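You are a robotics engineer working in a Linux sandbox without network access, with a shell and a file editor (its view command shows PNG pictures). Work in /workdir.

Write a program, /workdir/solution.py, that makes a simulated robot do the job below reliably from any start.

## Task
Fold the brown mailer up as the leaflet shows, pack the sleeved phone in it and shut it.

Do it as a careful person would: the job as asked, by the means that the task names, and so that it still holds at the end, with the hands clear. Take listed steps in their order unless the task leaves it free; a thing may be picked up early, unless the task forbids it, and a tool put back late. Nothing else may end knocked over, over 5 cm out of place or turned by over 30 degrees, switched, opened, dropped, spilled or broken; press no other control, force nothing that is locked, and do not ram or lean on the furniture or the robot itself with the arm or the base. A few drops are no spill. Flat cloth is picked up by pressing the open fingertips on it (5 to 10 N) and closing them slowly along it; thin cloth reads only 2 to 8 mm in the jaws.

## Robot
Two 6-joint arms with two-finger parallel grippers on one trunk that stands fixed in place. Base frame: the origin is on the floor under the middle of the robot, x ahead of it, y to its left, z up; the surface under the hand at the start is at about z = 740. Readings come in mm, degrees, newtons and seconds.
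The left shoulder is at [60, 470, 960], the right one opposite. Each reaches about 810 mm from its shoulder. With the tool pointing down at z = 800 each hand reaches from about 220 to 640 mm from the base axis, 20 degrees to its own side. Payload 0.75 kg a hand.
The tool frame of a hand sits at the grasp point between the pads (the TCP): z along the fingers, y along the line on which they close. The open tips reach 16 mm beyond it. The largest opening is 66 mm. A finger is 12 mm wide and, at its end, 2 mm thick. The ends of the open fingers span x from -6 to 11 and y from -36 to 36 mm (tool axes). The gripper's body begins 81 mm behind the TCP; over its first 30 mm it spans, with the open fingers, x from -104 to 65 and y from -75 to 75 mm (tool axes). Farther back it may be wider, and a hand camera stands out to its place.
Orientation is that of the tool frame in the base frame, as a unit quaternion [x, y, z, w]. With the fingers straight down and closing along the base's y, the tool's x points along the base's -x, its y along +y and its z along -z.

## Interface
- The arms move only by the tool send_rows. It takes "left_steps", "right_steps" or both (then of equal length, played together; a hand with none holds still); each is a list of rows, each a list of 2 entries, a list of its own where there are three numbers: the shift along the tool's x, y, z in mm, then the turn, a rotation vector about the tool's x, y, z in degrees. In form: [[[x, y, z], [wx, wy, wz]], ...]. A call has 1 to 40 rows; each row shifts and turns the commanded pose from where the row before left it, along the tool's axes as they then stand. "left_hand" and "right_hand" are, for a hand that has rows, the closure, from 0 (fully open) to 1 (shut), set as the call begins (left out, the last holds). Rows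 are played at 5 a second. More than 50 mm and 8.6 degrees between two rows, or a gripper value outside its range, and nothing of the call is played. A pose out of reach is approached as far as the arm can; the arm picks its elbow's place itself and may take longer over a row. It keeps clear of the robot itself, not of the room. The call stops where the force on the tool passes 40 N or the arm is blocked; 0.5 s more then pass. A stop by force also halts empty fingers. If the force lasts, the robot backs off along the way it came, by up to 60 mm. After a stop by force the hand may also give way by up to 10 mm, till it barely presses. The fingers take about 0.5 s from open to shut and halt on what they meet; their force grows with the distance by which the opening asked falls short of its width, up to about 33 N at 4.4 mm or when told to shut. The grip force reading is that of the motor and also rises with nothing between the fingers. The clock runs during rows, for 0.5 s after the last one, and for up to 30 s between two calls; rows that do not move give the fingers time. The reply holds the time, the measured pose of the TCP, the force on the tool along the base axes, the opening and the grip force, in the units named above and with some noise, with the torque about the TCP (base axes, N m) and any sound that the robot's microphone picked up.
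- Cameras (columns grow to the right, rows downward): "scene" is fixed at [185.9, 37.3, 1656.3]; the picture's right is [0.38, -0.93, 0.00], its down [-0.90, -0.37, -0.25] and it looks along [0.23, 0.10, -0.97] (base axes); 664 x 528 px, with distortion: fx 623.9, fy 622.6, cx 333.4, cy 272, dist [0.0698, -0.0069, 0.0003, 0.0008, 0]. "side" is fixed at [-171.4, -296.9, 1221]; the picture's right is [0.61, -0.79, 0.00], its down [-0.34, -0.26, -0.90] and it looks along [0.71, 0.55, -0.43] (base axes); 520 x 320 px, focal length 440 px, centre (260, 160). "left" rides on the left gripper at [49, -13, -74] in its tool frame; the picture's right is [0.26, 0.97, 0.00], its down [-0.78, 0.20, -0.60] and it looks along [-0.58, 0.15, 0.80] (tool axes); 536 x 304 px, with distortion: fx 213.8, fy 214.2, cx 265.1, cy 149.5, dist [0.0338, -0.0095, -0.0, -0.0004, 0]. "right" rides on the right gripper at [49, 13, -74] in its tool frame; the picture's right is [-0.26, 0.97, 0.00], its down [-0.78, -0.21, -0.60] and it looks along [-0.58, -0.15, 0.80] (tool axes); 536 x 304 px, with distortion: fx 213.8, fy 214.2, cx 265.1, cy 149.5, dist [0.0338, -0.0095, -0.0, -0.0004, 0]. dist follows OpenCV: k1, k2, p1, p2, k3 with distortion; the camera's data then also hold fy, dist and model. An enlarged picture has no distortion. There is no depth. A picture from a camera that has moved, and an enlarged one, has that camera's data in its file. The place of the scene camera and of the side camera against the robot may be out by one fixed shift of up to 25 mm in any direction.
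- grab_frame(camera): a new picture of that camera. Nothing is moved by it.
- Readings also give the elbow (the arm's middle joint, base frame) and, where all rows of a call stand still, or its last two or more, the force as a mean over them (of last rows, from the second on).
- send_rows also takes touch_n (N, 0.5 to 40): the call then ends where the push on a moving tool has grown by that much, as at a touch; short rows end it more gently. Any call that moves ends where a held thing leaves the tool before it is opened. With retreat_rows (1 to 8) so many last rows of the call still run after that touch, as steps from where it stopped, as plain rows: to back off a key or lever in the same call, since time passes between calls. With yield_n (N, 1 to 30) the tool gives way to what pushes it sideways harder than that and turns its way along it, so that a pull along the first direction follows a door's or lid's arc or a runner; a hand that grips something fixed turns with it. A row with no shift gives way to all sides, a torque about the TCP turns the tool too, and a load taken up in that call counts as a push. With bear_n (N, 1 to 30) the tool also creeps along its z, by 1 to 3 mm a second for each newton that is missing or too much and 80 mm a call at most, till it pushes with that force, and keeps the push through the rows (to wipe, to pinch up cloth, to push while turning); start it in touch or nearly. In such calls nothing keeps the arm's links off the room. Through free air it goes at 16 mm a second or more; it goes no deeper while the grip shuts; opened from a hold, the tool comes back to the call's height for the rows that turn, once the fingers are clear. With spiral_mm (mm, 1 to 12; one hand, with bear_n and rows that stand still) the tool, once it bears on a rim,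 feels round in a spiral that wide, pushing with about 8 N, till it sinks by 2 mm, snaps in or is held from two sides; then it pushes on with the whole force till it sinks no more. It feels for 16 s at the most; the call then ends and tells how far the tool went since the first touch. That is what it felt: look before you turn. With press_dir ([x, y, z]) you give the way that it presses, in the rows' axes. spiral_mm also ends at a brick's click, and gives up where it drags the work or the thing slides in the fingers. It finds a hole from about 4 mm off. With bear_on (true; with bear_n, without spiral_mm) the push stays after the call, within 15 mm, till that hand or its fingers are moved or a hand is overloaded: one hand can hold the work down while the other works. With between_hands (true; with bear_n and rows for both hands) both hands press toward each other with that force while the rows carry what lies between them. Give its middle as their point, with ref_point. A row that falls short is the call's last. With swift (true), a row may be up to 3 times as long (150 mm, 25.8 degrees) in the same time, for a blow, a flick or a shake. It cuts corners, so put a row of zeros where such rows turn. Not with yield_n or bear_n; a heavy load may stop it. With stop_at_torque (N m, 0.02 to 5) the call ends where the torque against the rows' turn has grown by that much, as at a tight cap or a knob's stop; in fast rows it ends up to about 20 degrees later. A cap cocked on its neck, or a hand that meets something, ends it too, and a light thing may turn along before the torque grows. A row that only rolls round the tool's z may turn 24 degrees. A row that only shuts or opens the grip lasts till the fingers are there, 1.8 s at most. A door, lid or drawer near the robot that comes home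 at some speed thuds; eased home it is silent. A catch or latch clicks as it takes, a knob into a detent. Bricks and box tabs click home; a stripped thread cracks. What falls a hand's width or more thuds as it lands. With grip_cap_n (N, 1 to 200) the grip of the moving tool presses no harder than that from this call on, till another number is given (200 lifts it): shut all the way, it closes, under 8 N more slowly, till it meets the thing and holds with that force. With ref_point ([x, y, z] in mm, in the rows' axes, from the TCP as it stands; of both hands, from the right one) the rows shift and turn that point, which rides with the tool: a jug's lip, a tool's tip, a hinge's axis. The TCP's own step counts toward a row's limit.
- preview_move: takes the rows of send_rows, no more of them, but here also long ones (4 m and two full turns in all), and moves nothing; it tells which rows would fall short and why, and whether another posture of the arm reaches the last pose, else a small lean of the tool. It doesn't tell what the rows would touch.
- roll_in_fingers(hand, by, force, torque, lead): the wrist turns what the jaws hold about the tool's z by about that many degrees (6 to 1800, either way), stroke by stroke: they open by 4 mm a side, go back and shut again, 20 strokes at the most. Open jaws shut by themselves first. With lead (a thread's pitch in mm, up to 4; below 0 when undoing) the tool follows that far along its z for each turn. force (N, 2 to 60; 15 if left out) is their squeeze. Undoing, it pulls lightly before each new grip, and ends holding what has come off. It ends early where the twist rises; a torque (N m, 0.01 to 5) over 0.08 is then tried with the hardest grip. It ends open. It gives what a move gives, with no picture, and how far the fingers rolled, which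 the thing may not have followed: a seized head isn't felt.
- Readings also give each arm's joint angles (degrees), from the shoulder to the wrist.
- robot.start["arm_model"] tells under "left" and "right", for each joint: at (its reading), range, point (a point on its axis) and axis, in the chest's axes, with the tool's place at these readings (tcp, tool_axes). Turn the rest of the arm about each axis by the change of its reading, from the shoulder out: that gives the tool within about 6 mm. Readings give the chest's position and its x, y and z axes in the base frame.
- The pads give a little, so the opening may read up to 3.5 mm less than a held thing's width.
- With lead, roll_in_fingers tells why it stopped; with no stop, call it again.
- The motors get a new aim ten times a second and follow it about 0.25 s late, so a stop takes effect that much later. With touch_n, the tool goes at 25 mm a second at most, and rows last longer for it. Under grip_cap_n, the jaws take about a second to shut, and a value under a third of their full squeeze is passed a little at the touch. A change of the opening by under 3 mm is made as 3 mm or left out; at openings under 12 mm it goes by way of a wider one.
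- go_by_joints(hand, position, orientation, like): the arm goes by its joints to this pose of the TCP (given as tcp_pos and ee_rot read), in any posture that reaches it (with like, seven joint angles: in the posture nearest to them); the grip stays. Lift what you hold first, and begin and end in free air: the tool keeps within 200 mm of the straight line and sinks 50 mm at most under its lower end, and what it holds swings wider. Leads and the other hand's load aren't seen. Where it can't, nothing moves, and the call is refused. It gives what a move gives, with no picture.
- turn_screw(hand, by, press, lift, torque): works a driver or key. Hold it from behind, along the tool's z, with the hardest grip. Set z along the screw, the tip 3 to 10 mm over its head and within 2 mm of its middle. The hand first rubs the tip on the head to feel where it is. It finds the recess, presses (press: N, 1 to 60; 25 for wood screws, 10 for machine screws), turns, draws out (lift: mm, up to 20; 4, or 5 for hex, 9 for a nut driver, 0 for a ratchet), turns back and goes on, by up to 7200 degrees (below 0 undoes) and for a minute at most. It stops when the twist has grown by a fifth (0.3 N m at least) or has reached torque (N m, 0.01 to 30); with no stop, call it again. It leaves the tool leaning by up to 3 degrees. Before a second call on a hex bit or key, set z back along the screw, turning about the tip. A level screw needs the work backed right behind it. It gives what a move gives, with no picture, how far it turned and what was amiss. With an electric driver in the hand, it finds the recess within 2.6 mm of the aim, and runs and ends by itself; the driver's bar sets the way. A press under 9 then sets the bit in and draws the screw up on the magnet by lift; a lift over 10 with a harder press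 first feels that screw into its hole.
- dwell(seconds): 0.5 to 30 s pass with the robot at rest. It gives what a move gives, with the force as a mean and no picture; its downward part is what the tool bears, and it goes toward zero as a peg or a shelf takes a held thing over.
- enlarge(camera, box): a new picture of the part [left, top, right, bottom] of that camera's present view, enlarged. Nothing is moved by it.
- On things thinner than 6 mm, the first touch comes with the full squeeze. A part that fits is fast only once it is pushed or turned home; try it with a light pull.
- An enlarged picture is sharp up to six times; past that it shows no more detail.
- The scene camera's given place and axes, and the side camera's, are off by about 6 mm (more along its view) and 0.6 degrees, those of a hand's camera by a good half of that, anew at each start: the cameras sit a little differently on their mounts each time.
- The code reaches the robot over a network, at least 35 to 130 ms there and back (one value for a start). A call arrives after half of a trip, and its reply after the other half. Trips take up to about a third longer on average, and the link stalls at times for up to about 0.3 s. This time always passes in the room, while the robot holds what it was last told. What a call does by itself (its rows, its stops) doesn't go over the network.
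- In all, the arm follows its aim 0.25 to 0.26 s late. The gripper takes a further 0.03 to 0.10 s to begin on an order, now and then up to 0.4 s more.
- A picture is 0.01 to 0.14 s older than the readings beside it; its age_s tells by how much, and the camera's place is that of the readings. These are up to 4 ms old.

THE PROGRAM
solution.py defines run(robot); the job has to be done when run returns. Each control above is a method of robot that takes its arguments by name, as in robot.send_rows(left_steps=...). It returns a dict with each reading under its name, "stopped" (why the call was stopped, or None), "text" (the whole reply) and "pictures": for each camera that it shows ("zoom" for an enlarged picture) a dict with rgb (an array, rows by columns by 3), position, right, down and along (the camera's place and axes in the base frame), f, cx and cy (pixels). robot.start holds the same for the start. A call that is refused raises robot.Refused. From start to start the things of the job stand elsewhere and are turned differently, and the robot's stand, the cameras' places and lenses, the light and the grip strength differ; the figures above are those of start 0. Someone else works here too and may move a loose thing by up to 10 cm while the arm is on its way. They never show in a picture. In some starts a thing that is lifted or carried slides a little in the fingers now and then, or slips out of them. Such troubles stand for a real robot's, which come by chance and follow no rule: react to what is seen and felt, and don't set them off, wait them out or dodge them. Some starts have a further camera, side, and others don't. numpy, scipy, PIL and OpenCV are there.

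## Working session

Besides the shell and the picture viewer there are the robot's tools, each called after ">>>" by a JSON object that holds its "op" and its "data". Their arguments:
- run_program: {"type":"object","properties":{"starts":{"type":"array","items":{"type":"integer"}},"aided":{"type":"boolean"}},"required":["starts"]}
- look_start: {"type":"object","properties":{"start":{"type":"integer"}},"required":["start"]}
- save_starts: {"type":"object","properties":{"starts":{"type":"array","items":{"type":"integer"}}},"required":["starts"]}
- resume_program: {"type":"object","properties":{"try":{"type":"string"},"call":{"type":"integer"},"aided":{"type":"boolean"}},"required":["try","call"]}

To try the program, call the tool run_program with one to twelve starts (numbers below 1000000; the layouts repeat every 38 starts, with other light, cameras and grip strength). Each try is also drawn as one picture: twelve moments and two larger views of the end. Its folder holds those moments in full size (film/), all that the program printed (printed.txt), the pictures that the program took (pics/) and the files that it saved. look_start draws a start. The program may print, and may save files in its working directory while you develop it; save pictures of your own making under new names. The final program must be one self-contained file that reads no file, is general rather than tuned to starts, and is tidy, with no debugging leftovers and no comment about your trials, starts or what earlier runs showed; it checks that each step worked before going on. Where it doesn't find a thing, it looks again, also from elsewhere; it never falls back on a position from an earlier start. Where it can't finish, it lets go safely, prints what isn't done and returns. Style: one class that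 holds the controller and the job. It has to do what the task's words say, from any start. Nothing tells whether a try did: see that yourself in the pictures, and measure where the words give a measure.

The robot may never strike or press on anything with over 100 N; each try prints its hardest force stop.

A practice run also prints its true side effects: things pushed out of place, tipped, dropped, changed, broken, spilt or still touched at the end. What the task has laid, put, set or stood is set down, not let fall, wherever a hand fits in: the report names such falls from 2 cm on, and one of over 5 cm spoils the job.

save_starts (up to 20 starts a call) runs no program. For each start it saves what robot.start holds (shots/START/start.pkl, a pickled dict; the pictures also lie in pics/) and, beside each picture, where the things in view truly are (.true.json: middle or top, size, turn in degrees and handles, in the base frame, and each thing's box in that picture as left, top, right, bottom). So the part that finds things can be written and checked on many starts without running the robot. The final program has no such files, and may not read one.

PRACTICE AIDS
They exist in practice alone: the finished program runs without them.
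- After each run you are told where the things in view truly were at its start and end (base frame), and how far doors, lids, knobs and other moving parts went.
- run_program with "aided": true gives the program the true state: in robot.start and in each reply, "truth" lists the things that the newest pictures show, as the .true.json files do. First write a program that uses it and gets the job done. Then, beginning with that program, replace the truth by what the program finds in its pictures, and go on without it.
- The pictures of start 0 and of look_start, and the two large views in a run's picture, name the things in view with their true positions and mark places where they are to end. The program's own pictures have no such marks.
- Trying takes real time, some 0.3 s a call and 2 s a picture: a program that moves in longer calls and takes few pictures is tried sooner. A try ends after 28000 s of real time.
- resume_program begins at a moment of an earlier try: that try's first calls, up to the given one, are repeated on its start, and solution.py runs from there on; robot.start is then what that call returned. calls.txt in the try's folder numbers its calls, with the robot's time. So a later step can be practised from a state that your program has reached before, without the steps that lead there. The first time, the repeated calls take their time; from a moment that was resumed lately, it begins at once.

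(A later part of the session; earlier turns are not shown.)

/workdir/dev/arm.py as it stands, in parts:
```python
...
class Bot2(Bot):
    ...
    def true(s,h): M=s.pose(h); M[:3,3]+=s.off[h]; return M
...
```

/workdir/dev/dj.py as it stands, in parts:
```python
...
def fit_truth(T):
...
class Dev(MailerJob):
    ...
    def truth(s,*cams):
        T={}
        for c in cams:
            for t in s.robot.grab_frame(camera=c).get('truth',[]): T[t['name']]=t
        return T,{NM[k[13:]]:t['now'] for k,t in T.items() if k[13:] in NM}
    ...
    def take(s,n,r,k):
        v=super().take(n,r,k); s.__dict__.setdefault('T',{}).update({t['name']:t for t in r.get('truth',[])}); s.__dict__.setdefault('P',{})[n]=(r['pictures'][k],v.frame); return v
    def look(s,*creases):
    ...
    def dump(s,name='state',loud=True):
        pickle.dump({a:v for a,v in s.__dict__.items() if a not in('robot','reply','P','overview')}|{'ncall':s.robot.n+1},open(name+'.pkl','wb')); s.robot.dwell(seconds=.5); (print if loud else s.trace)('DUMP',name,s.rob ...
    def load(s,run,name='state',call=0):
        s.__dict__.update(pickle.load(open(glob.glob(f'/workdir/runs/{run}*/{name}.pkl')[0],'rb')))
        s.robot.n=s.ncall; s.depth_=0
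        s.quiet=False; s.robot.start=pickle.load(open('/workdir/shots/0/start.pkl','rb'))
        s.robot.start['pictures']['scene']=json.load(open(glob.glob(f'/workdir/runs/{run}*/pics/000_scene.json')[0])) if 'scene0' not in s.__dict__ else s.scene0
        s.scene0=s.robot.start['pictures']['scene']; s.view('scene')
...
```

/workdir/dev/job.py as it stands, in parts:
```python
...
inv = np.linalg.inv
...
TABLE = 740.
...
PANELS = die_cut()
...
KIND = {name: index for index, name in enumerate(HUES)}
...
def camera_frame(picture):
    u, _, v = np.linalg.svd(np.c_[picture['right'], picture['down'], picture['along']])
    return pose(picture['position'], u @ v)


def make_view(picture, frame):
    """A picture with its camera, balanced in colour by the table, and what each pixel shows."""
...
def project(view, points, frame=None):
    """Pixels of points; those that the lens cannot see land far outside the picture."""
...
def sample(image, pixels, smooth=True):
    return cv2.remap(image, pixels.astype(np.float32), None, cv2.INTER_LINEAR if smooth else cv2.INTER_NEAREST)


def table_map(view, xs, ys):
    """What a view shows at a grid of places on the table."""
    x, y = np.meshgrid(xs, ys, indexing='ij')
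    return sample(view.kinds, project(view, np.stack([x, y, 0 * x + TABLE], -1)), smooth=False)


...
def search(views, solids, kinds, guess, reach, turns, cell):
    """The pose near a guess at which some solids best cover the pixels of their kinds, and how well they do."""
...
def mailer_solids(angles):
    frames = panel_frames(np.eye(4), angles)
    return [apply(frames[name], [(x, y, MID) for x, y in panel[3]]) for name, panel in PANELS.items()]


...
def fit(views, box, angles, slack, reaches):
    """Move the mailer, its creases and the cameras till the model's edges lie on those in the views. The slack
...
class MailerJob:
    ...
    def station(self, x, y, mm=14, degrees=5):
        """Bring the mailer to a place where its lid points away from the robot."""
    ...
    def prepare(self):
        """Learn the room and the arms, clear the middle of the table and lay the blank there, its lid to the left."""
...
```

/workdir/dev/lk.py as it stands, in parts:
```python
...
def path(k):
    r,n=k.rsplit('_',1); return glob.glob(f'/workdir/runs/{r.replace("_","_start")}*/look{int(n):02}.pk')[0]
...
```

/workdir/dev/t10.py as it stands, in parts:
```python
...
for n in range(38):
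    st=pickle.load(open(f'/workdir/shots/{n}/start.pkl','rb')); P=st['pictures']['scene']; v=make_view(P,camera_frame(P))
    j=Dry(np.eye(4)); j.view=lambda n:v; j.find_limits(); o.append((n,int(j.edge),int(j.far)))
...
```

```bash
cd /workdir; python3 - <<'E'
import pickle,glob
for d in sorted(glob.glob('runs/09[247]_*')):
    s=pickle.load(open(d+'/prepare.pkl','rb')); print(d[-2:],s['far'],s['edge'],end=' | ')
E
echo; python3 - <<'E'
import cv2,numpy as np,glob
fs=sorted(glob.glob('/workdir/runs/097_start71/pics/*_scene.png'),key=lambda f:int(f.split('/')[-1].split('_')[0]))
print([f.split('/')[-1][:3] for f in fs])
a=[cv2.imread(f) for f in fs if 340<int(f.split('/')[-1].split('_')[0])<375]
cv2.imwrite('/workdir/v.png',np.hstack([a[0],a[-1]]))
E
grep -h -A1 "STEP lower the lid 0" runs/09[247]_*/out.txt | grep LOOK | cut -c1-70 | awk '{print $3,$4,$5,$6,$10,$11,$12}' | tr '\n' ';'
```

```text
51 580 180 | 52 560 184 | 53 548 180 | 54 720 272 | 55 580 168 | 56 580 160 | 57 520 184 | 58 620 216 | 59 596 232 | 60 576 192 | 67 608 224 | 68 652 224 | 69 616 176 | 70 548 188 | 71 472 180 | 72 580 196 | 73 624 176 | 74 592 176 | 75 584 172 | 
['000', '003', '058', '059', '060', '067', '071', '082', '090', '093', '122', '125', '150', '153', '175', '177', '224', '228', '250', '256', '278', '284', '316', '322', '354', '360', '369', '374', '415', '422', '431', '436', '463', '469', '494', '500', '526', '532', '547', '552', '567', '572', '587', '592', '607', '612', '627', '632', '648']
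[374. -9.] -89.1 e[-0.5 lid 38 Ltop;[380. -10.] -89.4 e[0.2 37 Ltop 90/81;[360. -8.] -89.5 e[-0.4 40 Ltop 90/82;[369. -8.] -89.1 e[ lid 37 Ltop;[377. -10.] -90.2 e[0.5 38  ;[373. -10.] -89.3 e[0.3 40  ;[370. -8.] -89.4 e[ lid 36 Rinner;[375. -8.] -89.1 e[0. 39 Ltop 90/80;[378. -9.] -89.2 e[-0.2 41 tuck 50/51;[365. -5.] -89.2 e[-0.8 39 Rinner 90/84;[384. -10.] -88.8 e[-0.4 38 Rinner 90/84;[381. -9.] -88.0 e[0. 39 Ltop 90/80;[377. -8.] -89.5 e[-0.4 37  ;[372. -9.] -89.6 e[0.2 39 tuck 51/54;[373. -8.] -88.4 e[0.9 39  ;[258. 2.] -99.1 e[1.1 5 Ltop 90/80;[384. -11.] -90.4 e[-0.2 38 tuck 48/50;[379. -9.] -89.3 e[0.7 38 tuck 49/52;
```

View /workdir/v.png

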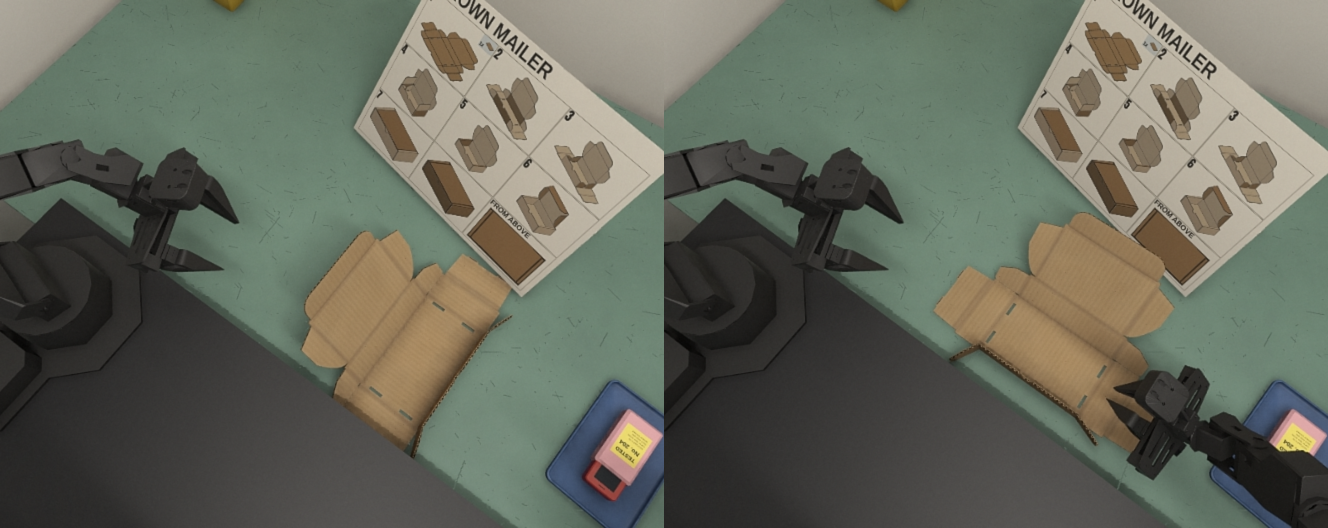

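```bash
cd /workdir/dev; cat > t15.py <<'E'
from dj import *
import sys
tiles=[]
for run in sys.argv[1:]:
    d=glob.glob(f'/workdir/runs/{run}*')[0]; s=pickle.load(open(d+'/prepare.pkl','rb'))
    f=sorted(glob.glob(d+'/pics/*_scene.png'),key=lambda f:int(f.split('/')[-1].split('_')[0]))[3]
    v=make_view({**json.load(open(f[:-3]+'json')),'rgb':cv2.imread(f)[...,::-1].copy()},s['scene_frame'])
    xs,ys=np.arange(760,100,-2),np.arange(460,-400,-2); x,y=np.meshgrid(xs,ys,indexing='ij')
    im=np.clip(sample(v.rgb,project(v,np.stack([x,y,0*x+TABLE],-1))),0,255).astype(np.uint8)[...,::-1].copy()
    k=table_map(v,xs,ys); im2=im.copy(); im2[k==KIND['paper']]=(255,0,255)
    for a in (s['far'],s['edge']): im2[(760-a)//2]=(0,0,255)
    im[::50,::4]=255; im[::4,30::50]=255
    tiles.append(np.vstack([im,im2]))
cv2.imwrite('/workdir/v.png',np.hstack(tiles))
E
python3 t15.py 097_start71 094_start57 097_start70; python3 -c "
import json
for n in (33,19):
    t=json.load(open(__import__('glob').glob(f'/workdir/shots/{n}/pics/*scene.true.json')[0])); print([ (x['name'],x['centre']) for x in (t if isinstance(t,list) else t['things']) if x['name'] in ('brown mailer','sleeved phone')])"
```

```text
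[('brown mailer', [281.0, 197.0, 741.0]), ('sleeved phone', [332.0, -110.0, 756.0])]
[('brown mailer', [296.0, 212.0, 741.0]), ('sleeved phone', [333.0, -117.0, 756.0])]
```

View /workdir/v.png

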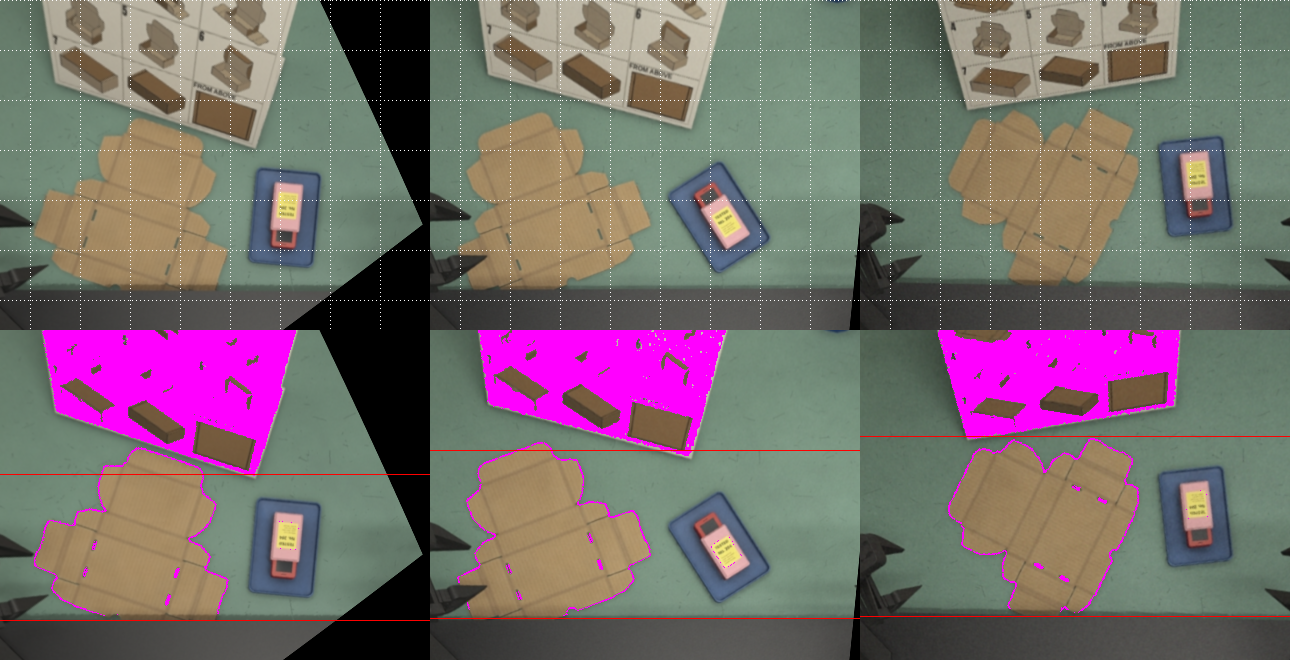

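```bash
cd /workdir; grep DUMP runs/097_start71/trace.txt | tr '\n' ';'; cat > solution.py <<'E'
import sys; sys.path.insert(0,'/workdir/dev')
from dj import *
class D(Dev):
    def follow(s,h,poses,*a,**k):
        if len(poses)<25: return super().follow(h,poses,*a,**k)
        print('tool z',inv(s.box)[:3,:3]@poses[0][:3,2]*57,inv(s.box)[:3,:3]@poses[0][:3,1]*57,len(poses))
        for i in range(0,len(poses),4):
            super().follow(h,poses[i:i+4],*a,**k); T,an=s.truth('scene','left'); m=T['brown mailer']; e=T.get('brown mailer left front ear',{})
            print(m['centre'],m['yaw'],m['tilt'],an.get('front'),an.get('left front ear'),e.get('centre'),s.reply[h+'_ft_force'])
def run(robot):
    j=D(robot); j.load('097_start71','lift_the_back_wall'); j.quiet=2
    j.station(318,70,12,4)
E
```

```text
74 DUMP slide_the_tray_aside 74;151 DUMP lay_the_blank_ready 151;223 DUMP lift_the_front_wall 223;249 DUMP lift_the_tuck_flap 249;285 DUMP raise_the_front_wall 285;321 DUMP lift_the_back_wall 321;380 DUMP raise_the_back_wall 380;427 DUMP fold_the_right_back_ear 427;457 DUMP fold_the_right_front_ear 457;488 DUMP fold_the_left_back_ear 488;
```

>>> {"op": "resume_program", "data": {"try": "097_start71", "call": 321, "aided": true}}

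```text
start 71: the program ran to its end; ended at 608 s after 39 calls; force stops 0; side effects: rb tray was pushed out of place; picture: runs/098_start71/film.png
truly, at the start (base frame, mm): brown mailer middle [281.0, 197.0, 741.0], turned -108.0 degrees; sleeved phone middle [332.0, -110.0, 756.0], turned 85.0 degrees; brown mailer inside top [285.0, 196.0, 743.0], turned -108.0 degrees; blue parts tray middle [332.0, -110.0, 745.0], turned 85.0 degrees; brown mailer right lid wing middle [397.0, 56.0, 741.0], turned to 0.0 degrees (shut 90.0, open 0.0); brown mailer right back ear middle [317.0, 66.0, 741.0], turned to 0.0 degrees (shut 90.0, open 0.0); brown mailer left inner wall middle [334.0, 356.0, 741.0], turned to 0.0 degrees (shut 90.0, open 0.0); brown mailer right inner wall middle [229.0, 38.0, 741.0], turned to 0.0 degrees (shut 90.0, open 0.0); brown mailer left wall top middle [326.0, 332.0, 741.0], turned to 0.0 degrees (shut 90.0, open 0.0); brown mailer right wall top middle [237.0, 62.0, 741.0], turned to 0.0 degrees (shut 90.0, open 0.0); brown mailer left back ear middle [388.0, 281.0, 741.0], turned to 0.0 degrees (shut 90.0, open 0.0); brown mailer right outer wall middle [245.0, 87.0, 741.0], turned to 0.0 degrees (shut 90.0, open 0.0); brown mailer left outer wall middle [318.0, 307.0, 741.0], turned to 0.0 degrees (shut 90.0, open 0.0); brown mailer left lid wing middle [458.0, 242.0, 741.0], turned to 0.0 degrees (shut 90.0, open 0.0); brown mailer lid middle [425.0, 150.0, 741.0], turned to -0.0 degrees (shut 90.0, open 0.0); brown mailer left front ear middle [245.0, 328.0, 741.0], turned to -0.0 degrees (shut 90.0, open 0.0)
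truly, at the end (base frame, mm): brown mailer middle [287.0, 67.0, 741.0], turned -90.0 degrees; sleeved phone middle [368.0, -293.0, 756.0], turned 85.0 degrees; brown mailer inside top [291.0, 67.0, 743.0], turned -90.0 degrees; brown mailer left inner wall middle [286.0, 235.0, 742.0], turned to -0.0 degrees (shut 90.0, open 0.0); brown mailer left wall top middle [286.0, 209.0, 742.0], turned to -0.0 degrees (shut 90.0, open 0.0); brown mailer left front ear middle [211.0, 168.0, 762.0], turned to -62.5 degrees (shut 90.0, open 0.0); blue parts tray middle [368.0, -294.0, 745.0], turned 85.0 degrees; brown mailer left outer wall middle [286.0, 183.0, 742.0], turned to 0.7 degrees (shut 90.0, open 0.0); brown mailer left back ear middle [356.0, 181.0, 756.0], turned to 0.3 degrees (shut 90.0, open 0.0); brown mailer left lid wing middle [413.0, 166.0, 809.0], turned to 0.2 degrees (shut 90.0, open 0.0); brown mailer right inner wall middle [288.0, -100.0, 742.0], turned to 0.1 degrees (shut 90.0, open 0.0); brown mailer front wall middle [232.0, 67.0, 764.0], turned to 88.7 degrees (shut 90.0, open 0.0); brown mailer right wall top middle [288.0, -74.0, 742.0], turned to 0.2 degrees (shut 90.0, open 0.0); brown mailer lid middle [413.0, 68.0, 808.0], turned to 0.6 degrees (shut 90.0, open 0.0); brown mailer right front ear middle [225.0, -45.0, 763.0], turned to -19.6 degrees (shut 90.0, open 0.0); brown mailer back wall middle [358.0, 68.0, 757.0], turned to 42.4 degrees (shut 90.0, open 0.0)
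truly, parts that move: brown mailer right lid wing turns from 90 (shut) to 0 (open) degrees: 0 at the start, 0 to 0.4 on the way, 0.4 at the end; brown mailer right back ear turns from 90 (shut) to 0 (open) degrees: 0 at the start, 0 to 0.5 on the way, 0.4 at the end; brown mailer left inner wall turns from 90 (shut) to 0 (open) degrees: 0 at the start, 0 to 0 on the way, -0 at the end; brown mailer right inner wall turns from 90 (shut) to 0 (open) degrees: 0 at the start, 0 to 0.1 on the way, 0.1 at the end; brown mailer left wall top turns from 90 (shut) to 0 (open) degrees: 0 at the start, 0 to 0 on the way, -0 at the end; brown mailer right wall top turns from 90 (shut) to 0 (open) degrees: 0 at the start, 0 to 0.5 on the way, 0.2 at the end; brown mailer left back ear turns from 90 (shut) to 0 (open) degrees: 0 at the start, 0 to 0.3 on the way, 0.3 at the end; brown mailer right outer wall turns from 90 (shut) to 0 (open) degrees: 0 at the start, -0.1 to 0.5 on the way, 0.1 at the end
STEP move the mailer 0
tool z [  0.   0. -57.] [ 0. 57.  0.] 31
[314.0, 11.0, 742.0] -10.0 0 89.8 -19.6 [193.0, -30.0, 763.0] [1.7, 3.1, -2.9]
[311.0, 13.0, 743.0] -22.0 1 89.5 -59.7 [188.0, -18.0, 762.0] [6.4, 6.7, -3.4]
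[302.0, 19.0, 743.0] -33.0 1 89.5 -91.9 [185.0, 3.0, 763.0] [4.5, 6.9, -2.8]
[297.0, 28.0, 743.0] -45.0 1 89.1 -107.4 [185.0, 33.0, 764.0] [-2.4, -7.3, 2.0]
[292.0, 38.0, 742.0] -57.0 0 89.4 -114.5 [185.0, 64.0, 763.0] [-0.2, -5.1, 1.7]
[289.0, 48.0, 743.0] -69.0 1 89.0 -112.0 [190.0, 97.0, 763.0] [-0.4, -3.2, 1.6]
[287.0, 60.0, 743.0] -81.0 1 88.8 -62.5 [198.0, 148.0, 764.0] [-1.4, -4.8, 0.6]
[287.0, 67.0, 743.0] -90.0 1 88.7 -62.5 [212.0, 168.0, 764.0] [-2.3, -8.7, 1.1]
LOOK5 0.90 [282.  68.] -90.0 e[1.2 1.3] -0.1 front 87/89 Lfe -20/-62
```

```bash
cd /workdir/dev; cat > t16.py <<'E'
from dj import *
tiles=[]; out={}
for n in range(38):
    s=pickle.load(open(f'/workdir/shots/{n}/start.pkl','rb')); p=s['pictures']['scene']; v=make_view(p,camera_frame(p))
    t=json.load(open(glob.glob(f'/workdir/shots/{n}/pics/*scene.true.json')[0])); T={x['name']:x for x in (t if isinstance(t,list) else t['things'])}
    b=fit_truth(T); A=dict.fromkeys(PANELS,0.)
    seen,*_=fit([v],search([v],mailer_solids({}),('card',),b,90,np.arange(-4,5),3)[0],A,{'box':(20,5),'camera':(.1,.01)},(6,3,2))
    v.frame=b@inv(seen)@v.frame; _,_,(v.frame,),_=fit([v],b,A,{'box':(.01,.01),'camera':(15,.6)},(3,2,2))
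    xs,ys=np.arange(800,100,-4),np.arange(560,-500,-4); x,y=np.meshgrid(xs,ys,indexing='ij')
    im=np.clip(sample(v.rgb,project(v,np.stack([x,y,0*x+TABLE],-1))),0,255).astype(np.uint8)[...,::-1].copy()
    im[75,::3]=(0,0,255); im[::3,140]=(0,0,255); im[50,::6]=(0,255,255); cv2.putText(im,str(n),(2,14),0,.5,(255,255,255))
    tiles.append(im); out[n]=(p,v.frame,b)
pickle.dump(out,open('/tmp/scenes.pk','wb'))
tiles+=[im*0]*2
cv2.imwrite('/workdir/v.png',np.vstack([np.hstack(tiles[i:i+5]) for i in range(0,40,5)]))
E
python3 t16.py
```

```text
(no output)
```

View /workdir/v.png

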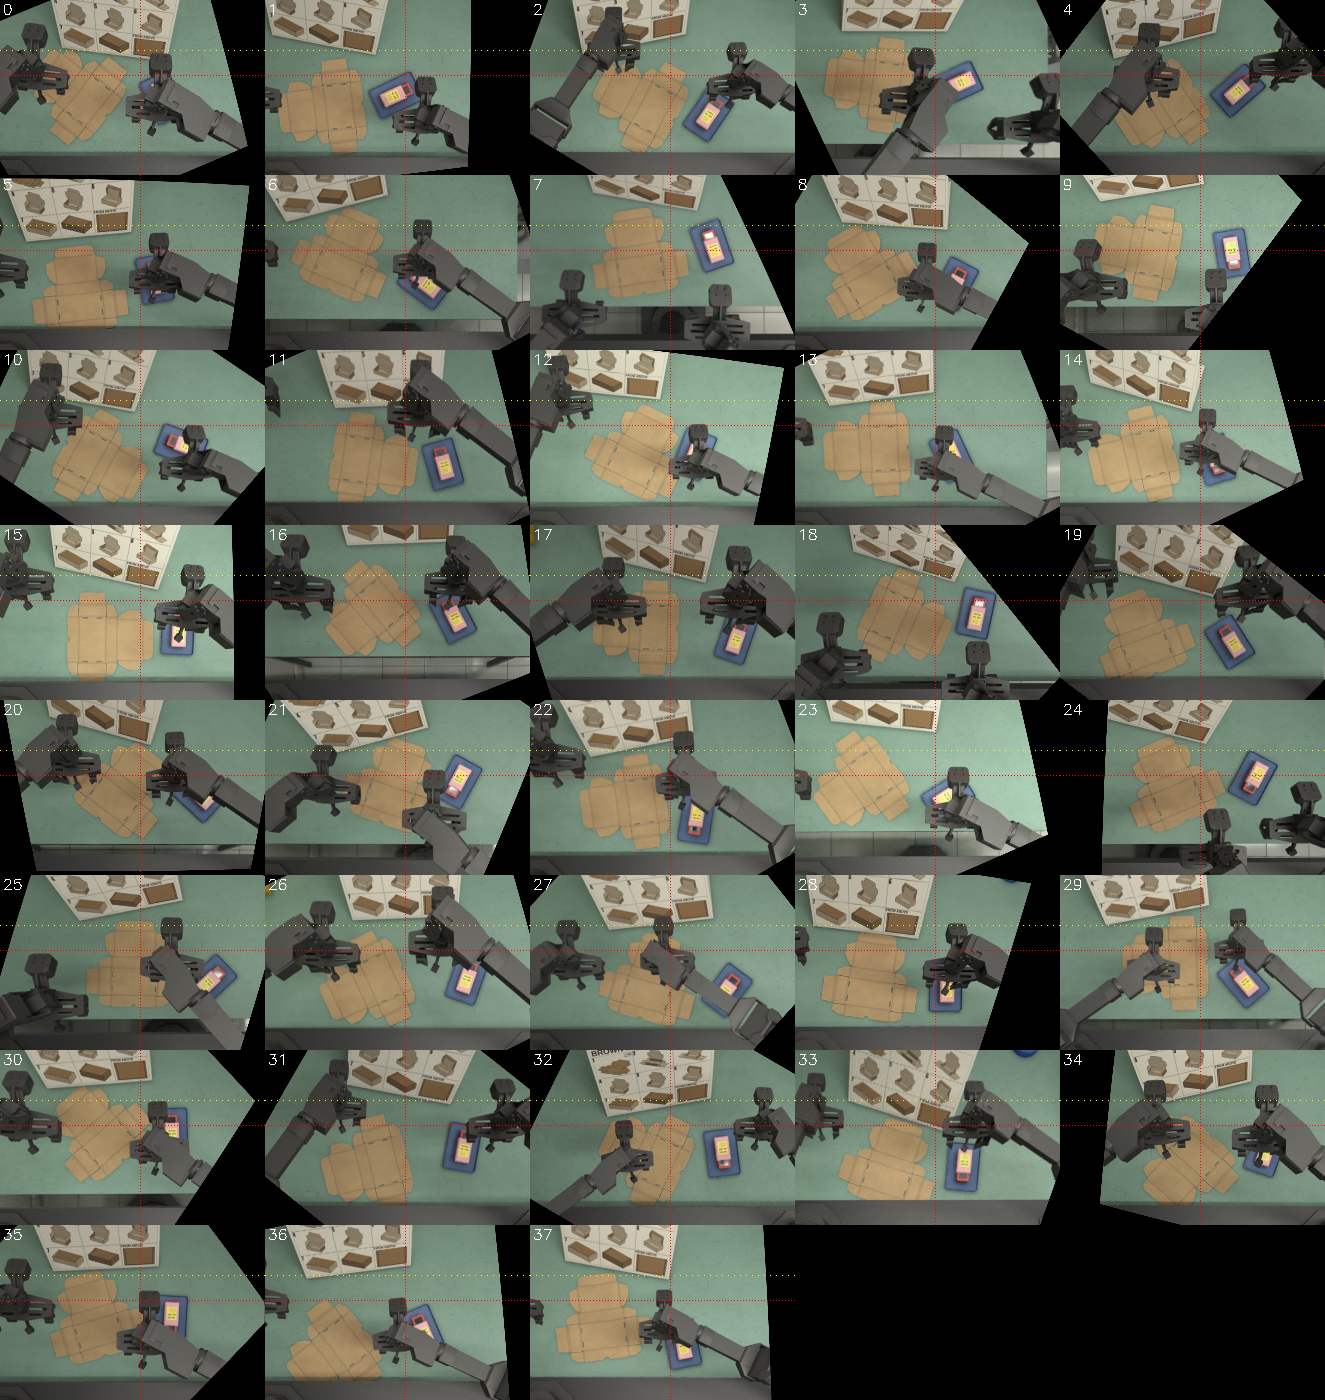

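```bash
cd /workdir/dev; python3 - <<'E'
from dj import *
d='/workdir/runs/097_start71'; s=pickle.load(open(d+'/prepare.pkl','rb')); T=[]
for n in (60,175,354):
    f=f'{d}/pics/{n:03}_scene.png'
    v=make_view({**json.load(open(f[:-3]+'json')),'rgb':cv2.imread(f)[...,::-1].copy()},s['scene_frame'])
    xs,ys=np.arange(640,380,-.7),np.arange(160,-140,-.7); x,y=np.meshgrid(xs,ys,indexing='ij')
    im=np.clip(sample(v.rgb,project(v,np.stack([x,y,0*x+TABLE],-1))),0,255).astype(np.uint8)[...,::-1].copy(); im[200,::4]=255; T.append(im)
cv2.imwrite('/workdir/v.png',np.hstack(T))
E
```

```text
(no output)
```

View /workdir/v.png

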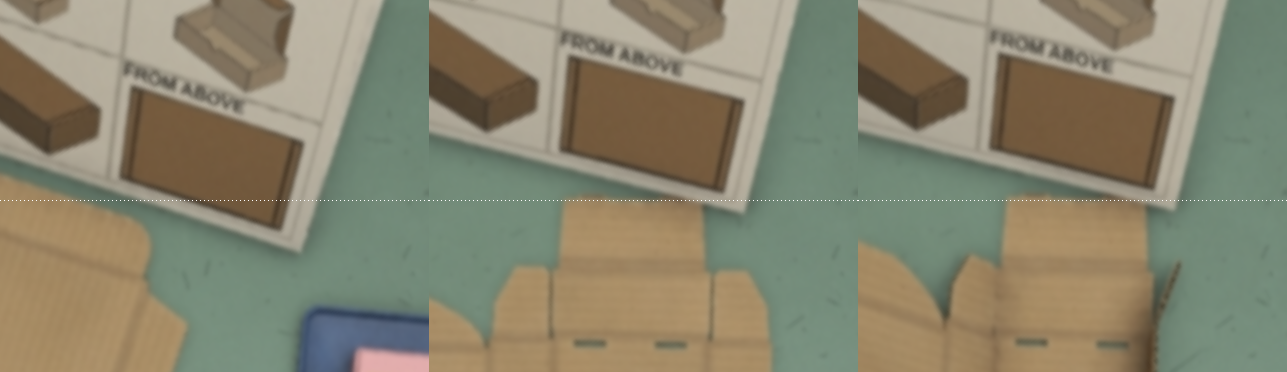

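```bash
cd /workdir/dev; cat dry.py t3.py; grep -n "self.far\|self.edge" ../src/*.py | cut -c1-170
```

```text
"""offline dry run: reach and clearances"""
from dj import *
from scipy.spatial import cKDTree
def _loft(secs,step):
    P=[]
    for (s0,*a),(s1,*b) in zip(secs,secs[1:]):
        for t in np.linspace(0,1,max(2,int((s1-s0)/step)+1)):
            x0,x1,y0,y1=np.array(a)*(1-t)+np.array(b)*t; z=16-(s0+(s1-s0)*t)
            xs=np.linspace(x0,x1,max(2,int((x1-x0)/step)+1)); ys=np.linspace(y0,y1,max(2,int((y1-y0)/step)+1))
            P+=[(x,y,z) for i,x in enumerate(xs) for j,y in enumerate(ys) if t in(0,1) or i in(0,len(xs)-1) or j in(0,len(ys)-1)]
    return np.array(P)
FING=_loft([(0,-2.5,9.5,0,2),(52,-20,17,3.2,25),(80,-30,22,5,31),(97,-30,25,5,31)],4)
def _body(g):
    return np.vstack([_loft(s,9) for s in ([(97,-35,25,-75,75),(125,-35,25,-75,75)],[(125,-30,30,-30,30),(216,-30,30,-30,30)],[(105,-104,-60,-23,23),(160,-104,-60,-23,23)],
      [(130,-60,-30,-15,15),(170,-60,-30,-15,15)],[(90,42,65,-13*g-12,-13*g+12),(115,25,65,-13*g-12,-13*g+12)])])
BODY={h:_body(SIDE[h]) for h in HANDS}
def fingers(w): return np.vstack([FING+[0,w/2,0],(FING+[0,w/2,0])*[1,-1,1]])
def poly_dist(P,o):
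    a=np.array(o,float); b=np.roll(a,-1,0); e=b-a; keep=(e*e).sum(1)>1e-9; a=a[keep]; e=e[keep]; b=b[keep]
    d=P[:,None,:2]-a; t=np.clip((d*e).sum(2)/(e*e).sum(1),0,1); r=np.linalg.norm(d-t[...,None]*e,axis=2).min(1)
    y=P[:,None,1]; ins=(((a[:,1]>y)!=(b[:,1]>y))&(d[...,0]<e[:,0]*d[...,1]/np.where(e[:,1]==0,1e-9,e[:,1]))).sum(1)%2==1
    return np.hypot(np.where(ins,0,r),np.maximum(0,abs(P[:,2]-1.4)-1.4))
def panels_dist(P,F,skip=(),far=30):
    best=(far,'')
    for n,(_,_,_,o) in PANELS.items():
        if n in skip: continue
        L=apply(inv(F[n]),P); o=np.array(o); m=(abs(L[:,2])<best[0]+3)&(L[:,:2]>o.min(0)-best[0]).all(1)&(L[:,:2]<o.max(0)+best[0]).all(1)
        if m.any():
            d=poly_dist(L[m],o).min()
            if d<best[0]: best=(d,n)
    return best
def cloud(h,M,w):
    f=fingers(w); b=apply(M,BODY[h])
    try:
        q=joints_for(h,M); F=links(h,q); arm=np.linspace(F[2][:3,3],F[4][:3,3],16); b=np.vstack([b,arm-[0,0,25],arm+[0,25,0],arm-[0,25,0]])
    except Trouble: q=None
    return apply(M,f[f[:,2]<10]),b,q
def report(h,M,w,box,ang,skip=()):
    F=panel_frames(box,ang); f,b,q=cloud(h,M,w); A=np.vstack([f,b])
    flat=tuple(n for n in PANELS if F[n][2,2]>.999 and abs(F[n][2,3]-TABLE)<2)
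    slab=np.hypot(np.maximum(0,A[:,0]-170),np.maximum(0,np.maximum(A[:,2]-833,785-A[:,2]))).min()
    return dict(f=panels_dist(f,F,tuple(skip)+flat),b=panels_dist(b,F),tab=b[:,2].min()-740,slab=slab,q=q,xmax=A[:,0].max())
def apart(Ml,wl,Mr,wr):
    a=np.vstack(cloud('left',Ml,wl)[:2]); b=np.vstack(cloud('right',Mr,wr)[:2]); return cKDTree(a).query(b,distance_upper_bound=99)[0].min().clip(0,99)
def show(r): return f"fing {r['f'][0]:.0f} {SH(r['f'][1])} body {r['b'][0]:.0f} {SH(r['b'][1])} tab {r['tab']:.0f} slab {r['slab']:.0f} xmax {r['xmax']:.0f} q {None if r['q'] is None else np.round(r['q']).astype(int).tolist()}"
class Dry(Dev):
    skip=(); quiet=True; every=2
    def __init__(s,box,angle={}):
        s._g={h:joints_for(h,s.rest_pose(h)) for h in HANDS}; s.goal={}
        class R: Refused=KeyError; start={h+'_opening':66 for h in HANDS}
        super().__init__(R); s.box=box; s.angle.update(angle); s.worst={}; s.rows=0
    def read_pose(s,h): return tool_pose(h,s.goal.get(h,s._g[h]))
    def commands(s,h,path,forces=None):
        o=OTHER[h]
        for q in list(path)[::-s.every]:
            M=tool_pose(h,q); r=report(h,M,s.opening[h],s.box,s.angle,s.skip)
            for k,v in (('fing',r['f']),('body',r['b']),('tab',(r['tab'],'')),('slab',(r['slab'],'')),('-x',(-r['xmax'],'')),('lee',(leeway(q),f'j{1+np.argmin(np.minimum(q-JOINT_RANGE[:,0],JOINT_RANGE[:,1]-q))}')),
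                ('hands',(apart(*((M,s.opening[h],s.wanted(o),s.opening[o]) if h=='left' else (s.wanted(o),s.opening[o],M,s.opening[h]))),''))):
                if k not in s.worst or v[0]<s.worst[k][0]: s.worst[k]=(v[0],h[0]+':'+SH(v[1]))
        s.rows+=len(path); return super().commands(h,path,forces)
    def send(s,c,**k):
        for h in HANDS: s.reply[h+'_opening']=s.opening[h]+(10 if k.get('grip_cap_n',200)<200 else 0) if getattr(s,'what','')!='pack the phone' else 55; s.reply[h+'_opening']=s.reply[h+'_opening'] or 2; s.reply[h+'_gripper_force']=8; s.reply[h+'_ft_force']=np.array([0,0,30.])
    def jump(s,h,M): s.goal[h]=s.solve(h,M)
    def check_still(s): pass
    def dump(s,*a): pass
    def trace(s,*a): pass
    def look(s,*a): pass
    def wait(s,t): s.rows+=5*t
    def dbg(s,tag,*a,**k): s.mark(tag)
    def mark(s,tag=''):
        if s.worst: print(f'{tag:10}',' | '.join(f'{k} {v:.0f} {n}' for k,(v,n) in s.worst.items()),f'| t {s.rows/5:.0f}')
        s.worst={}
from dry import *
import json,time
def layout(i):
    s=pickle.load(open(f'/workdir/shots/{i}/start.pkl','rb')); T={}
    for f in glob.glob(f'/workdir/shots/{i}/pics/*.true.json'):
        for t in json.load(open(f))['things']: T[t['name']]=t
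    B=fit_truth(T); p=s['pictures']['scene']; v=make_view(p,camera_frame(p))
    b,q=search([v],mailer_solids({}),('card',),on_table(380,100,0),300,np.arange(0,360,4),6); flat=dict.fromkeys(PANELS,0.)
    b2,*_=fit([v],b,flat,dict(box=(20,5),camera=(.1,.01)),(8,4,2,2)); v.frame=B@inv(b2)@v.frame; ph=T['sleeved phone']
    return B,on_table(*ph['centre'][:2],ph['yaw']),v
if __name__=='__main__':
  for i in map(int,sys.argv[1:]) if (sys:=__import__('sys')).argv[1:] else range(38):
    B,tr,v=layout(i); j=Dry(B); j.every=3; j.view=lambda n:v; j.dbg=lambda *a:0; j.note=lambda *a:0; j.find_limits(); o=f'{i} far {j.far} '
    j.find_blank=lambda:v; n={h:0 for h in HANDS}
    def loc(h): n[h]+=1; return [(h,0,0)]
    j.locate_camera=loc; j.adjust=lambda s:0; j.survey(); j.mark(o+str(list(n.values())))
    j.tray=j.phone=tr; j.find_tray=j.find_phone=lambda:0; carry=j.carry
    def c2(h,spot,az,route,*a): carry(h,spot,az,route,*a); j.tray=route[-1]
    j.carry=c2; j.park_tray(); j.mark('  tray'); drag=j.drag; L=[]
    def d2(spots,route,*a): drag(spots,route,*a); j.box=route[-1]; L.append((len(spots),round(yaw_of(j.box)),round(min(apply(r,np.vstack(mailer_solids({})))[:,0].min() for r in route))))
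    j.drag=d2
    try: j.lay_blank()
    except Trouble: print('  [FAIL',L)
    j.worst={k:v for k,v in j.worst.items() if k in('slab','lee','hands')}; j.mark(f'  [{i} e{j.edge} {round(yaw_of(B))} {L}')
../src/c_motion.py:18:        self.edge, self.far = 270, 520                    # where the table begins and the leaflet stands
../src/c_motion.py:55:            clear = min(np.maximum(x - SLAB[0], z - SLAB[1]).min(), (self.far + .5 * (z - TABLE) - x).min())
../src/d_look.py:105:        self.edge = 160 + 4 * np.argmax((table_map(view, range(160, 320, 4), ys) == KIND['table']).sum(1) > 25)
../src/d_look.py:110:        self.far = min([xs[(paper & (labels == i)).any(1)].min() for i in large] + [xs[-1]])
../src/e_ops.py:30:            return (x - .5 * (z - TABLE) - self.far + 12).max()
../src/e_ops.py:50:            return [spot for spot in spots if min(apply(box, spot)[0] for box in route) > self.edge + 20
../src/g_job.py:36:        goal = on_table(min(x, self.far - (192 if self.angle['back'] < 60 else 130)), y, -90)
../src/g_job.py:74:        goal = on_table(np.clip(self.far - 205, 315, 345), 18, 0)
```

```bash
cd /workdir; for d in runs/097_start{67,70,74,75} runs/094_start{56,59} runs/092_start{52,53}; do grep -B2 "STEP lower the lid 0" $d/out.txt | grep -o "tuck [0-9/]*" | tail -1; grep -A3 "STEP lower the lid 0" $d/trace.txt | grep bend | cut -c5-105; done; for d in runs/097_start{67,68,69,70,73,75}; do echo $d; sed -n '/STEP latch the left side wall 0/,/DUMP latch_the_left/p' $d/trace.txt | grep "pulled\|pressed" | cut -c5-125; grep -A9 "STEP latch the left side wall 0" $d/out.txt | grep "HEARD\|seated\|STOP" | sed 's/pt.*oF//' | cut -c1-150; done
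```

```text
tuck 46
bend pt [ -0.4   4.9 147.5] err [-0.4 -6.5 -3. ] w 17.9 g 0.5 F [-8.6  6.7  4.9] oF [ 0.   0.1 -0.2] 
bend pt [ -0.5  -9.3 140.5] err [-0.8 -4.5 -1.1] w 18.1 g 0.0 F [-8.2  4.5  4.8] oF [-0.2  0.2  0.9] 
bend pt [ -0.2 -26.4 127. ] err [-0.8 -3.5  1. ] w 18.1 g 0.4 F [-7.5  4.1  3. ] oF [ 0.9 -0.6 -0.5] 
tuck 48
bend pt [ -0.4   8.7 147.3] err [-0.5 -6.3 -4.2] w 17.5 g 0.1 F [-7.9  6.2  3.5] oF [-0.  -1.  -0.4] 
bend pt [  0.5  -8.3 139.2] err [ 0.2 -2.5 -2. ] w 17.5 g 0.0 F [-9.4  6.1  3.9] oF [ 0.4 -1.  -0.3] 
bend pt [  0.9 -26.1 124.9] err [ 1.  -1.6 -0.9] w 17.5 g 0.0 F [-9.2  5.4  2.1] oF [ 0.4 -0.4  1.1] 
tuck 44/49
bend pt [ -0.2   6.3 148.7] err [-0.3 -8.  -3.3] w 18.4 g 0.6 F [-8.9  7.1  6.3] oF [-1.2 -0.9  0.1] 
bend pt [ -0.   -9.1 140.5] err [-0.3 -3.9 -0.6] w 18.4 g 0.1 F [-8.3  5.4  4.8] oF [ 0.  -1.   1.2] 
bend pt [ -0.2 -27.7 124.9] err [-0.4 -4.  -0.3] w 18.4 g 0.8 F [-8.4  4.2  3.6] oF [ 0.5 -1.2  0.3] 
tuck 45
bend pt [ -0.4   6.1 145.9] err [-0.5 -6.5 -5.5] w 18.4 g 0.0 F [-8.3  7.   4.5] oF [-0.5 -1.  -1.4] 
bend pt [  2.  -10.8 139.1] err [ 1.7 -3.  -2.7] w 18.4 g 0.1 F [-9.7  7.   2.5] oF [-0.6 -0.8  0.1] 
bend pt [  1.2 -27.3 125.3] err [ 2.3 -1.4 -0.9] w 18.5 g 0.7 F [-5.5  4.9  2.9] oF [0.5 0.1 0.3] {}
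tuck 53
bend pt [ -0.7   8.5 146.9] err [-0.8 -6.7 -4. ] w 17.5 g 0.1 F [-9.7  7.6  4.8] oF [ 0.3 -0.7  0.4] 
bend pt [  1.9  -7.6 138.8] err [ 1.3 -2.2 -1.5] w 17.5 g 0.1 F [-8.5  5.9  4.8] oF [-1.2 -0.6  0. ] 
bend pt [  1.8 -25.1 124.7] err [ 2.6 -0.8 -0. ] w 17.5 g 0.5 F [-5.9  4.8  4.3] oF [-0.3 -0.6  0. ] 
tuck 53
bend pt [ -0.1   6.1 146.2] err [-0.2 -7.  -4. ] w 17.8 g 0.1 F [-8.7  7.7  4.4] oF [-0.7 -1.1 -0.2] 
bend pt [  1.2 -10.6 137.3] err [ 1.1 -3.7 -2.2] w 17.8 g 0.0 F [-7.3  6.1  2.5] oF [ 0.4 -0.3 -0.1] 
bend pt [  1.  -26.9 123.4] err [ 1.7 -2.2 -0.7] w 17.9 g 0.2 F [-6.2  4.7  2.4] oF [ 0.1 -0.2  0.4] 
tuck 46
bend pt [ -0.7   9.  146.5] err [-0.8 -5.2 -5.1] w 17.8 g 0.0 F [-9.   6.7  4.7] oF [-1.3 -0.8  0.5] 
bend pt [  1.1  -9.7 137.6] err [ 0.6 -2.2 -4.2] w 17.8 g 0.2 F [-8.5  7.8  2.5] oF [-0.3  1.1 -0.4] 
bend pt [  1.6 -26.7 124.8] err [ 1.9 -1.  -2.7] w 17.8 g 0.1 F [-8.5  6.5  1.9] oF [0.1 0.3 0.9] {}
tuck 48/53
 bend pt [  3.8  11.  141.5] err [  3.8  -4.3 -10.2] w 17.9 g 0.1 F [-7.8  7.2  0.8] oF [-0.1 -1.1 -0
 bend pt [  2.   -6.1 140.3] err [ 4.7  1.  -5.3] w 17.9 g 0.1 F [-5.5  7.3  1.7] oF [ 0.4 -1.1  1. ]
 bend pt [ -0.5 -28.  126.9] err [ 3.6 -0.5 -2.6] w 17.9 g 0.0 F [-7.4  4.9  3.2] oF [ 0.2 -0.5  0.6]
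runs/097_start67
pulled pt [-87.8  -3.7  23.1] err [2.1 4.3 8.1] w 9.9 g 11.9 F [-2.4 -1.1 18. ] oF [0.1 1.  8.9] {}
pulled pt [-87.8  -3.7  23. ] err [2.1 4.3 8. ] w 9.9 g 10.8 F [-2.1  0.2 18.4] oF [-0.9  0.   9.1] {}
pressed pt [-92.7  -5.6  47.7] err [-2.5 -0.2 -0.8] w 0.0 g 25.7 F [ 3.9  3.6 13.2] oF [-1.1  0.1  8.4] {}
pressed pt [-95.9  14.5  47. ] err [-3.1  0.  -1.2] w 0.0 g 25.6 F [ 4.6  4.2 18.1] oF [-0.7 -0.3  7.1] {}
pressed pt [-92.6 -27.4  47.9] err [-1.6 -0.3 -0.5] w 0.0 g 25.7 F [ 6.   3.9 15.4] oF [-0.8 -0.3  7.3] {}
pulled pt [-89.5  -9.3  12.6] err [ 0.4 -1.3 -2.4] w 8.7 g 18.4 F [ 2.3  1.5 15.3] oF [-1.3  0.  15.1] {}
pulled pt [-89.5  -9.4  12.5] err [ 0.4 -1.4 -2.5] w 8.7 g 17.9 F [ 1.1  0.4 14.9] oF [-0.4  0.2 16.2] {}
pressed pt [-86.5  -6.   48.7] err [-0.8 -0.1 -1.9] w 0.0 g 25.8 F [ 6.7  4.9 21.6] oF [-1.9  0.3 15.1] {}
STOP stopped in row 3 (left hand): the held thing left the tool; the comman
seated  [-0.  -0.4  8.4] {'Rtop': 94.2, 'Rinner': 84.9, 'Linner': 62.9, 'Ltop': 58.6, 'Lfe': 85.3, 'Louter': 43.6, 'Lbe': 86.0, 'back': 90.3} [356.0, 
seated  [-0.6 -0.2  8. ] {'Louter': 40.8} [355.0, -9.0, 741.0] -89.0 0
seated  [-0.5 -0.5  8.6] {} [355.0, -9.0, 741.0] -89.0 0
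HEARD click, click
seated  [-0.2 -0.7 16.7] {'Ltop': 95.1, 'Linner': 85.4, 'Louter': 89.4, 'Lfe': 89.5, 'Lbe': 89.5} [356.0, -11.0, 741.0] -89.0 0
runs/097_start68
pulled pt [-86.2  -6.3  20. ] err [3.7 1.7 5. ] w 8.7 g 13.3 F [ 5.5  2.4 16.9] oF [-2.2  0.6  7.5] {}
pulled pt [-86.4  -6.4  19.7] err [3.5 1.6 4.7] w 9.0 g 8.6 F [ 1.7  0.3 12.6] oF [-0.8 -0.2  9.7] {}
pressed pt [-88.6  -5.3  49.6] err [ 0.1 -0.1 -0.3] w 0.0 g 16.4 F [ 7.2  4.5 18. ] oF [-2.2 -0.   9. ] {}
STOP stopped in row 3 (left hand): the held thing left the tool; the comman
HEARD click, click
seated  [-0.6  0.   9.9] {'Rtop': 94.4, 'Rinner': 84.7, 'Ltop': 79.6, 'Linner': 99.3, 'Louter': 89.5, 'Lfe': 89.5, 'Lbe': 89.5, 'front': 89.4} [354.0,
runs/097_start69
pulled pt [-89.6  -9.2  13.2] err [ 0.3 -1.2 -1.8] w 8.8 g 14.4 F [ 1.1  0.6 16.1] oF [-1.2  0.8 14.3] {}
pulled pt [-89.5  -9.6  12.6] err [ 0.4 -1.6 -2.4] w 9.0 g 10.8 F [ 2.5  2.3 12.7] oF [-0.9 -0.3 15.5] {}
pressed pt [-88.   -3.4  48.5] err [-1.1  0.1 -1. ] w 0.0 g 25.7 F [ 6.8  7.4 21.9] oF [-1.7  0.5 16.1] {}
HEARD click, click
seated  [ 1.4 -0.6 16.9] {'Rtop': 95.1, 'Ltop': 91.2, 'Rinner': 85.5, 'Linner': 87.9, 'Louter': 89.3, 'Lfe': 89.4, 'Lbe': 89.4} [351.0, -2.0, 741.0] -
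runs/097_start70
pulled pt [-90.2  -8.4  14.3] err [-0.3 -0.4 -0.7] w 8.7 g 13.2 F [-3.1 -0.5 16.8] oF [-0.7 -0.2 16.1] {}
pulled pt [-90.1  -8.8  12.8] err [-0.2 -0.8 -2.2] w 8.9 g 10.5 F [-0.6  1.  14.7] oF [-0.7 -0.4 16.5] {}
pressed pt [-86.7  -4.2  47.5] err [-0.1  0.  -0.7] w 0.0 g 26.2 F [ 7.5  6.1 25.6] oF [-1.8 -0.4 14.4] {}
HEARD click, click
seated  [ 0.8 -0.9 17.3] {'Ltop': 95.1, 'Louter': 89.4, 'Linner': 85.4, 'Lfe': 89.5, 'Lbe': 89.4, 'front': 89.6} [347.0, 2.0, 741.0] -89.0 0
runs/097_start73
pulled pt [-84.   -5.2  22.3] err [5.9 2.8 7.3] w 8.9 g 12.8 F [ 2.   1.3 15.5] oF [-0.5 -0.4  7.6] {}
pulled pt [-84.2  -6.5  18.8] err [5.7 1.5 3.8] w 8.9 g 9.4 F [ 3.9  1.8 12.1] oF [-1.7 -0.2  7.5] {}
pressed pt [-85.7  -3.8  50.1] err [-0.   0.  -0.2] w 0.0 g 23.8 F [ 2.4  2.5 17. ] oF [-2.7 -0.2  7. ] {}
STOP stopped in row 3 (left hand): the held thing left the tool; the comman
HEARD click, click
seated  [-0.4  0.3  7.6] {'Rtop': 94.0, 'Rinner': 85.0, 'Ltop': 79.9, 'Linner': 99.1, 'Louter': 89.4, 'Lbe': 89.5, 'back': 89.4} [348.0, -13.0, 741.0]
runs/097_start75
pulled pt [-82.8 -10.4  16.2] err [ 7.1 -2.4  1.2] w 9.0 g 11.5 F [ 9.6  2.9 16. ] oF [-5.3  1.2 10.7] {}
pulled pt [-82.8 -11.4  14.2] err [ 7.1 -3.4 -0.8] w 9.2 g 9.9 F [ 7.7  1.7 13. ] oF [-5.1  0.5 10.6] {}
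pressed pt [-87.2  -4.6  47.4] err [-0.4 -0.3 -0.5] w 0.0 g 17.8 F [ 5.5  5.3 27.2] oF [-3.5  0.2 10.1] {}
HEARD click, click
seated  [-1.5 -1.  13.9] {'Rtop': 95.0, 'Ltop': 81.1, 'Rinner': 84.2, 'Linner': 97.8, 'Louter': 89.4, 'Lbe': 89.5, 'front': 89.4} [352.0, -6.0, 742.0]
```

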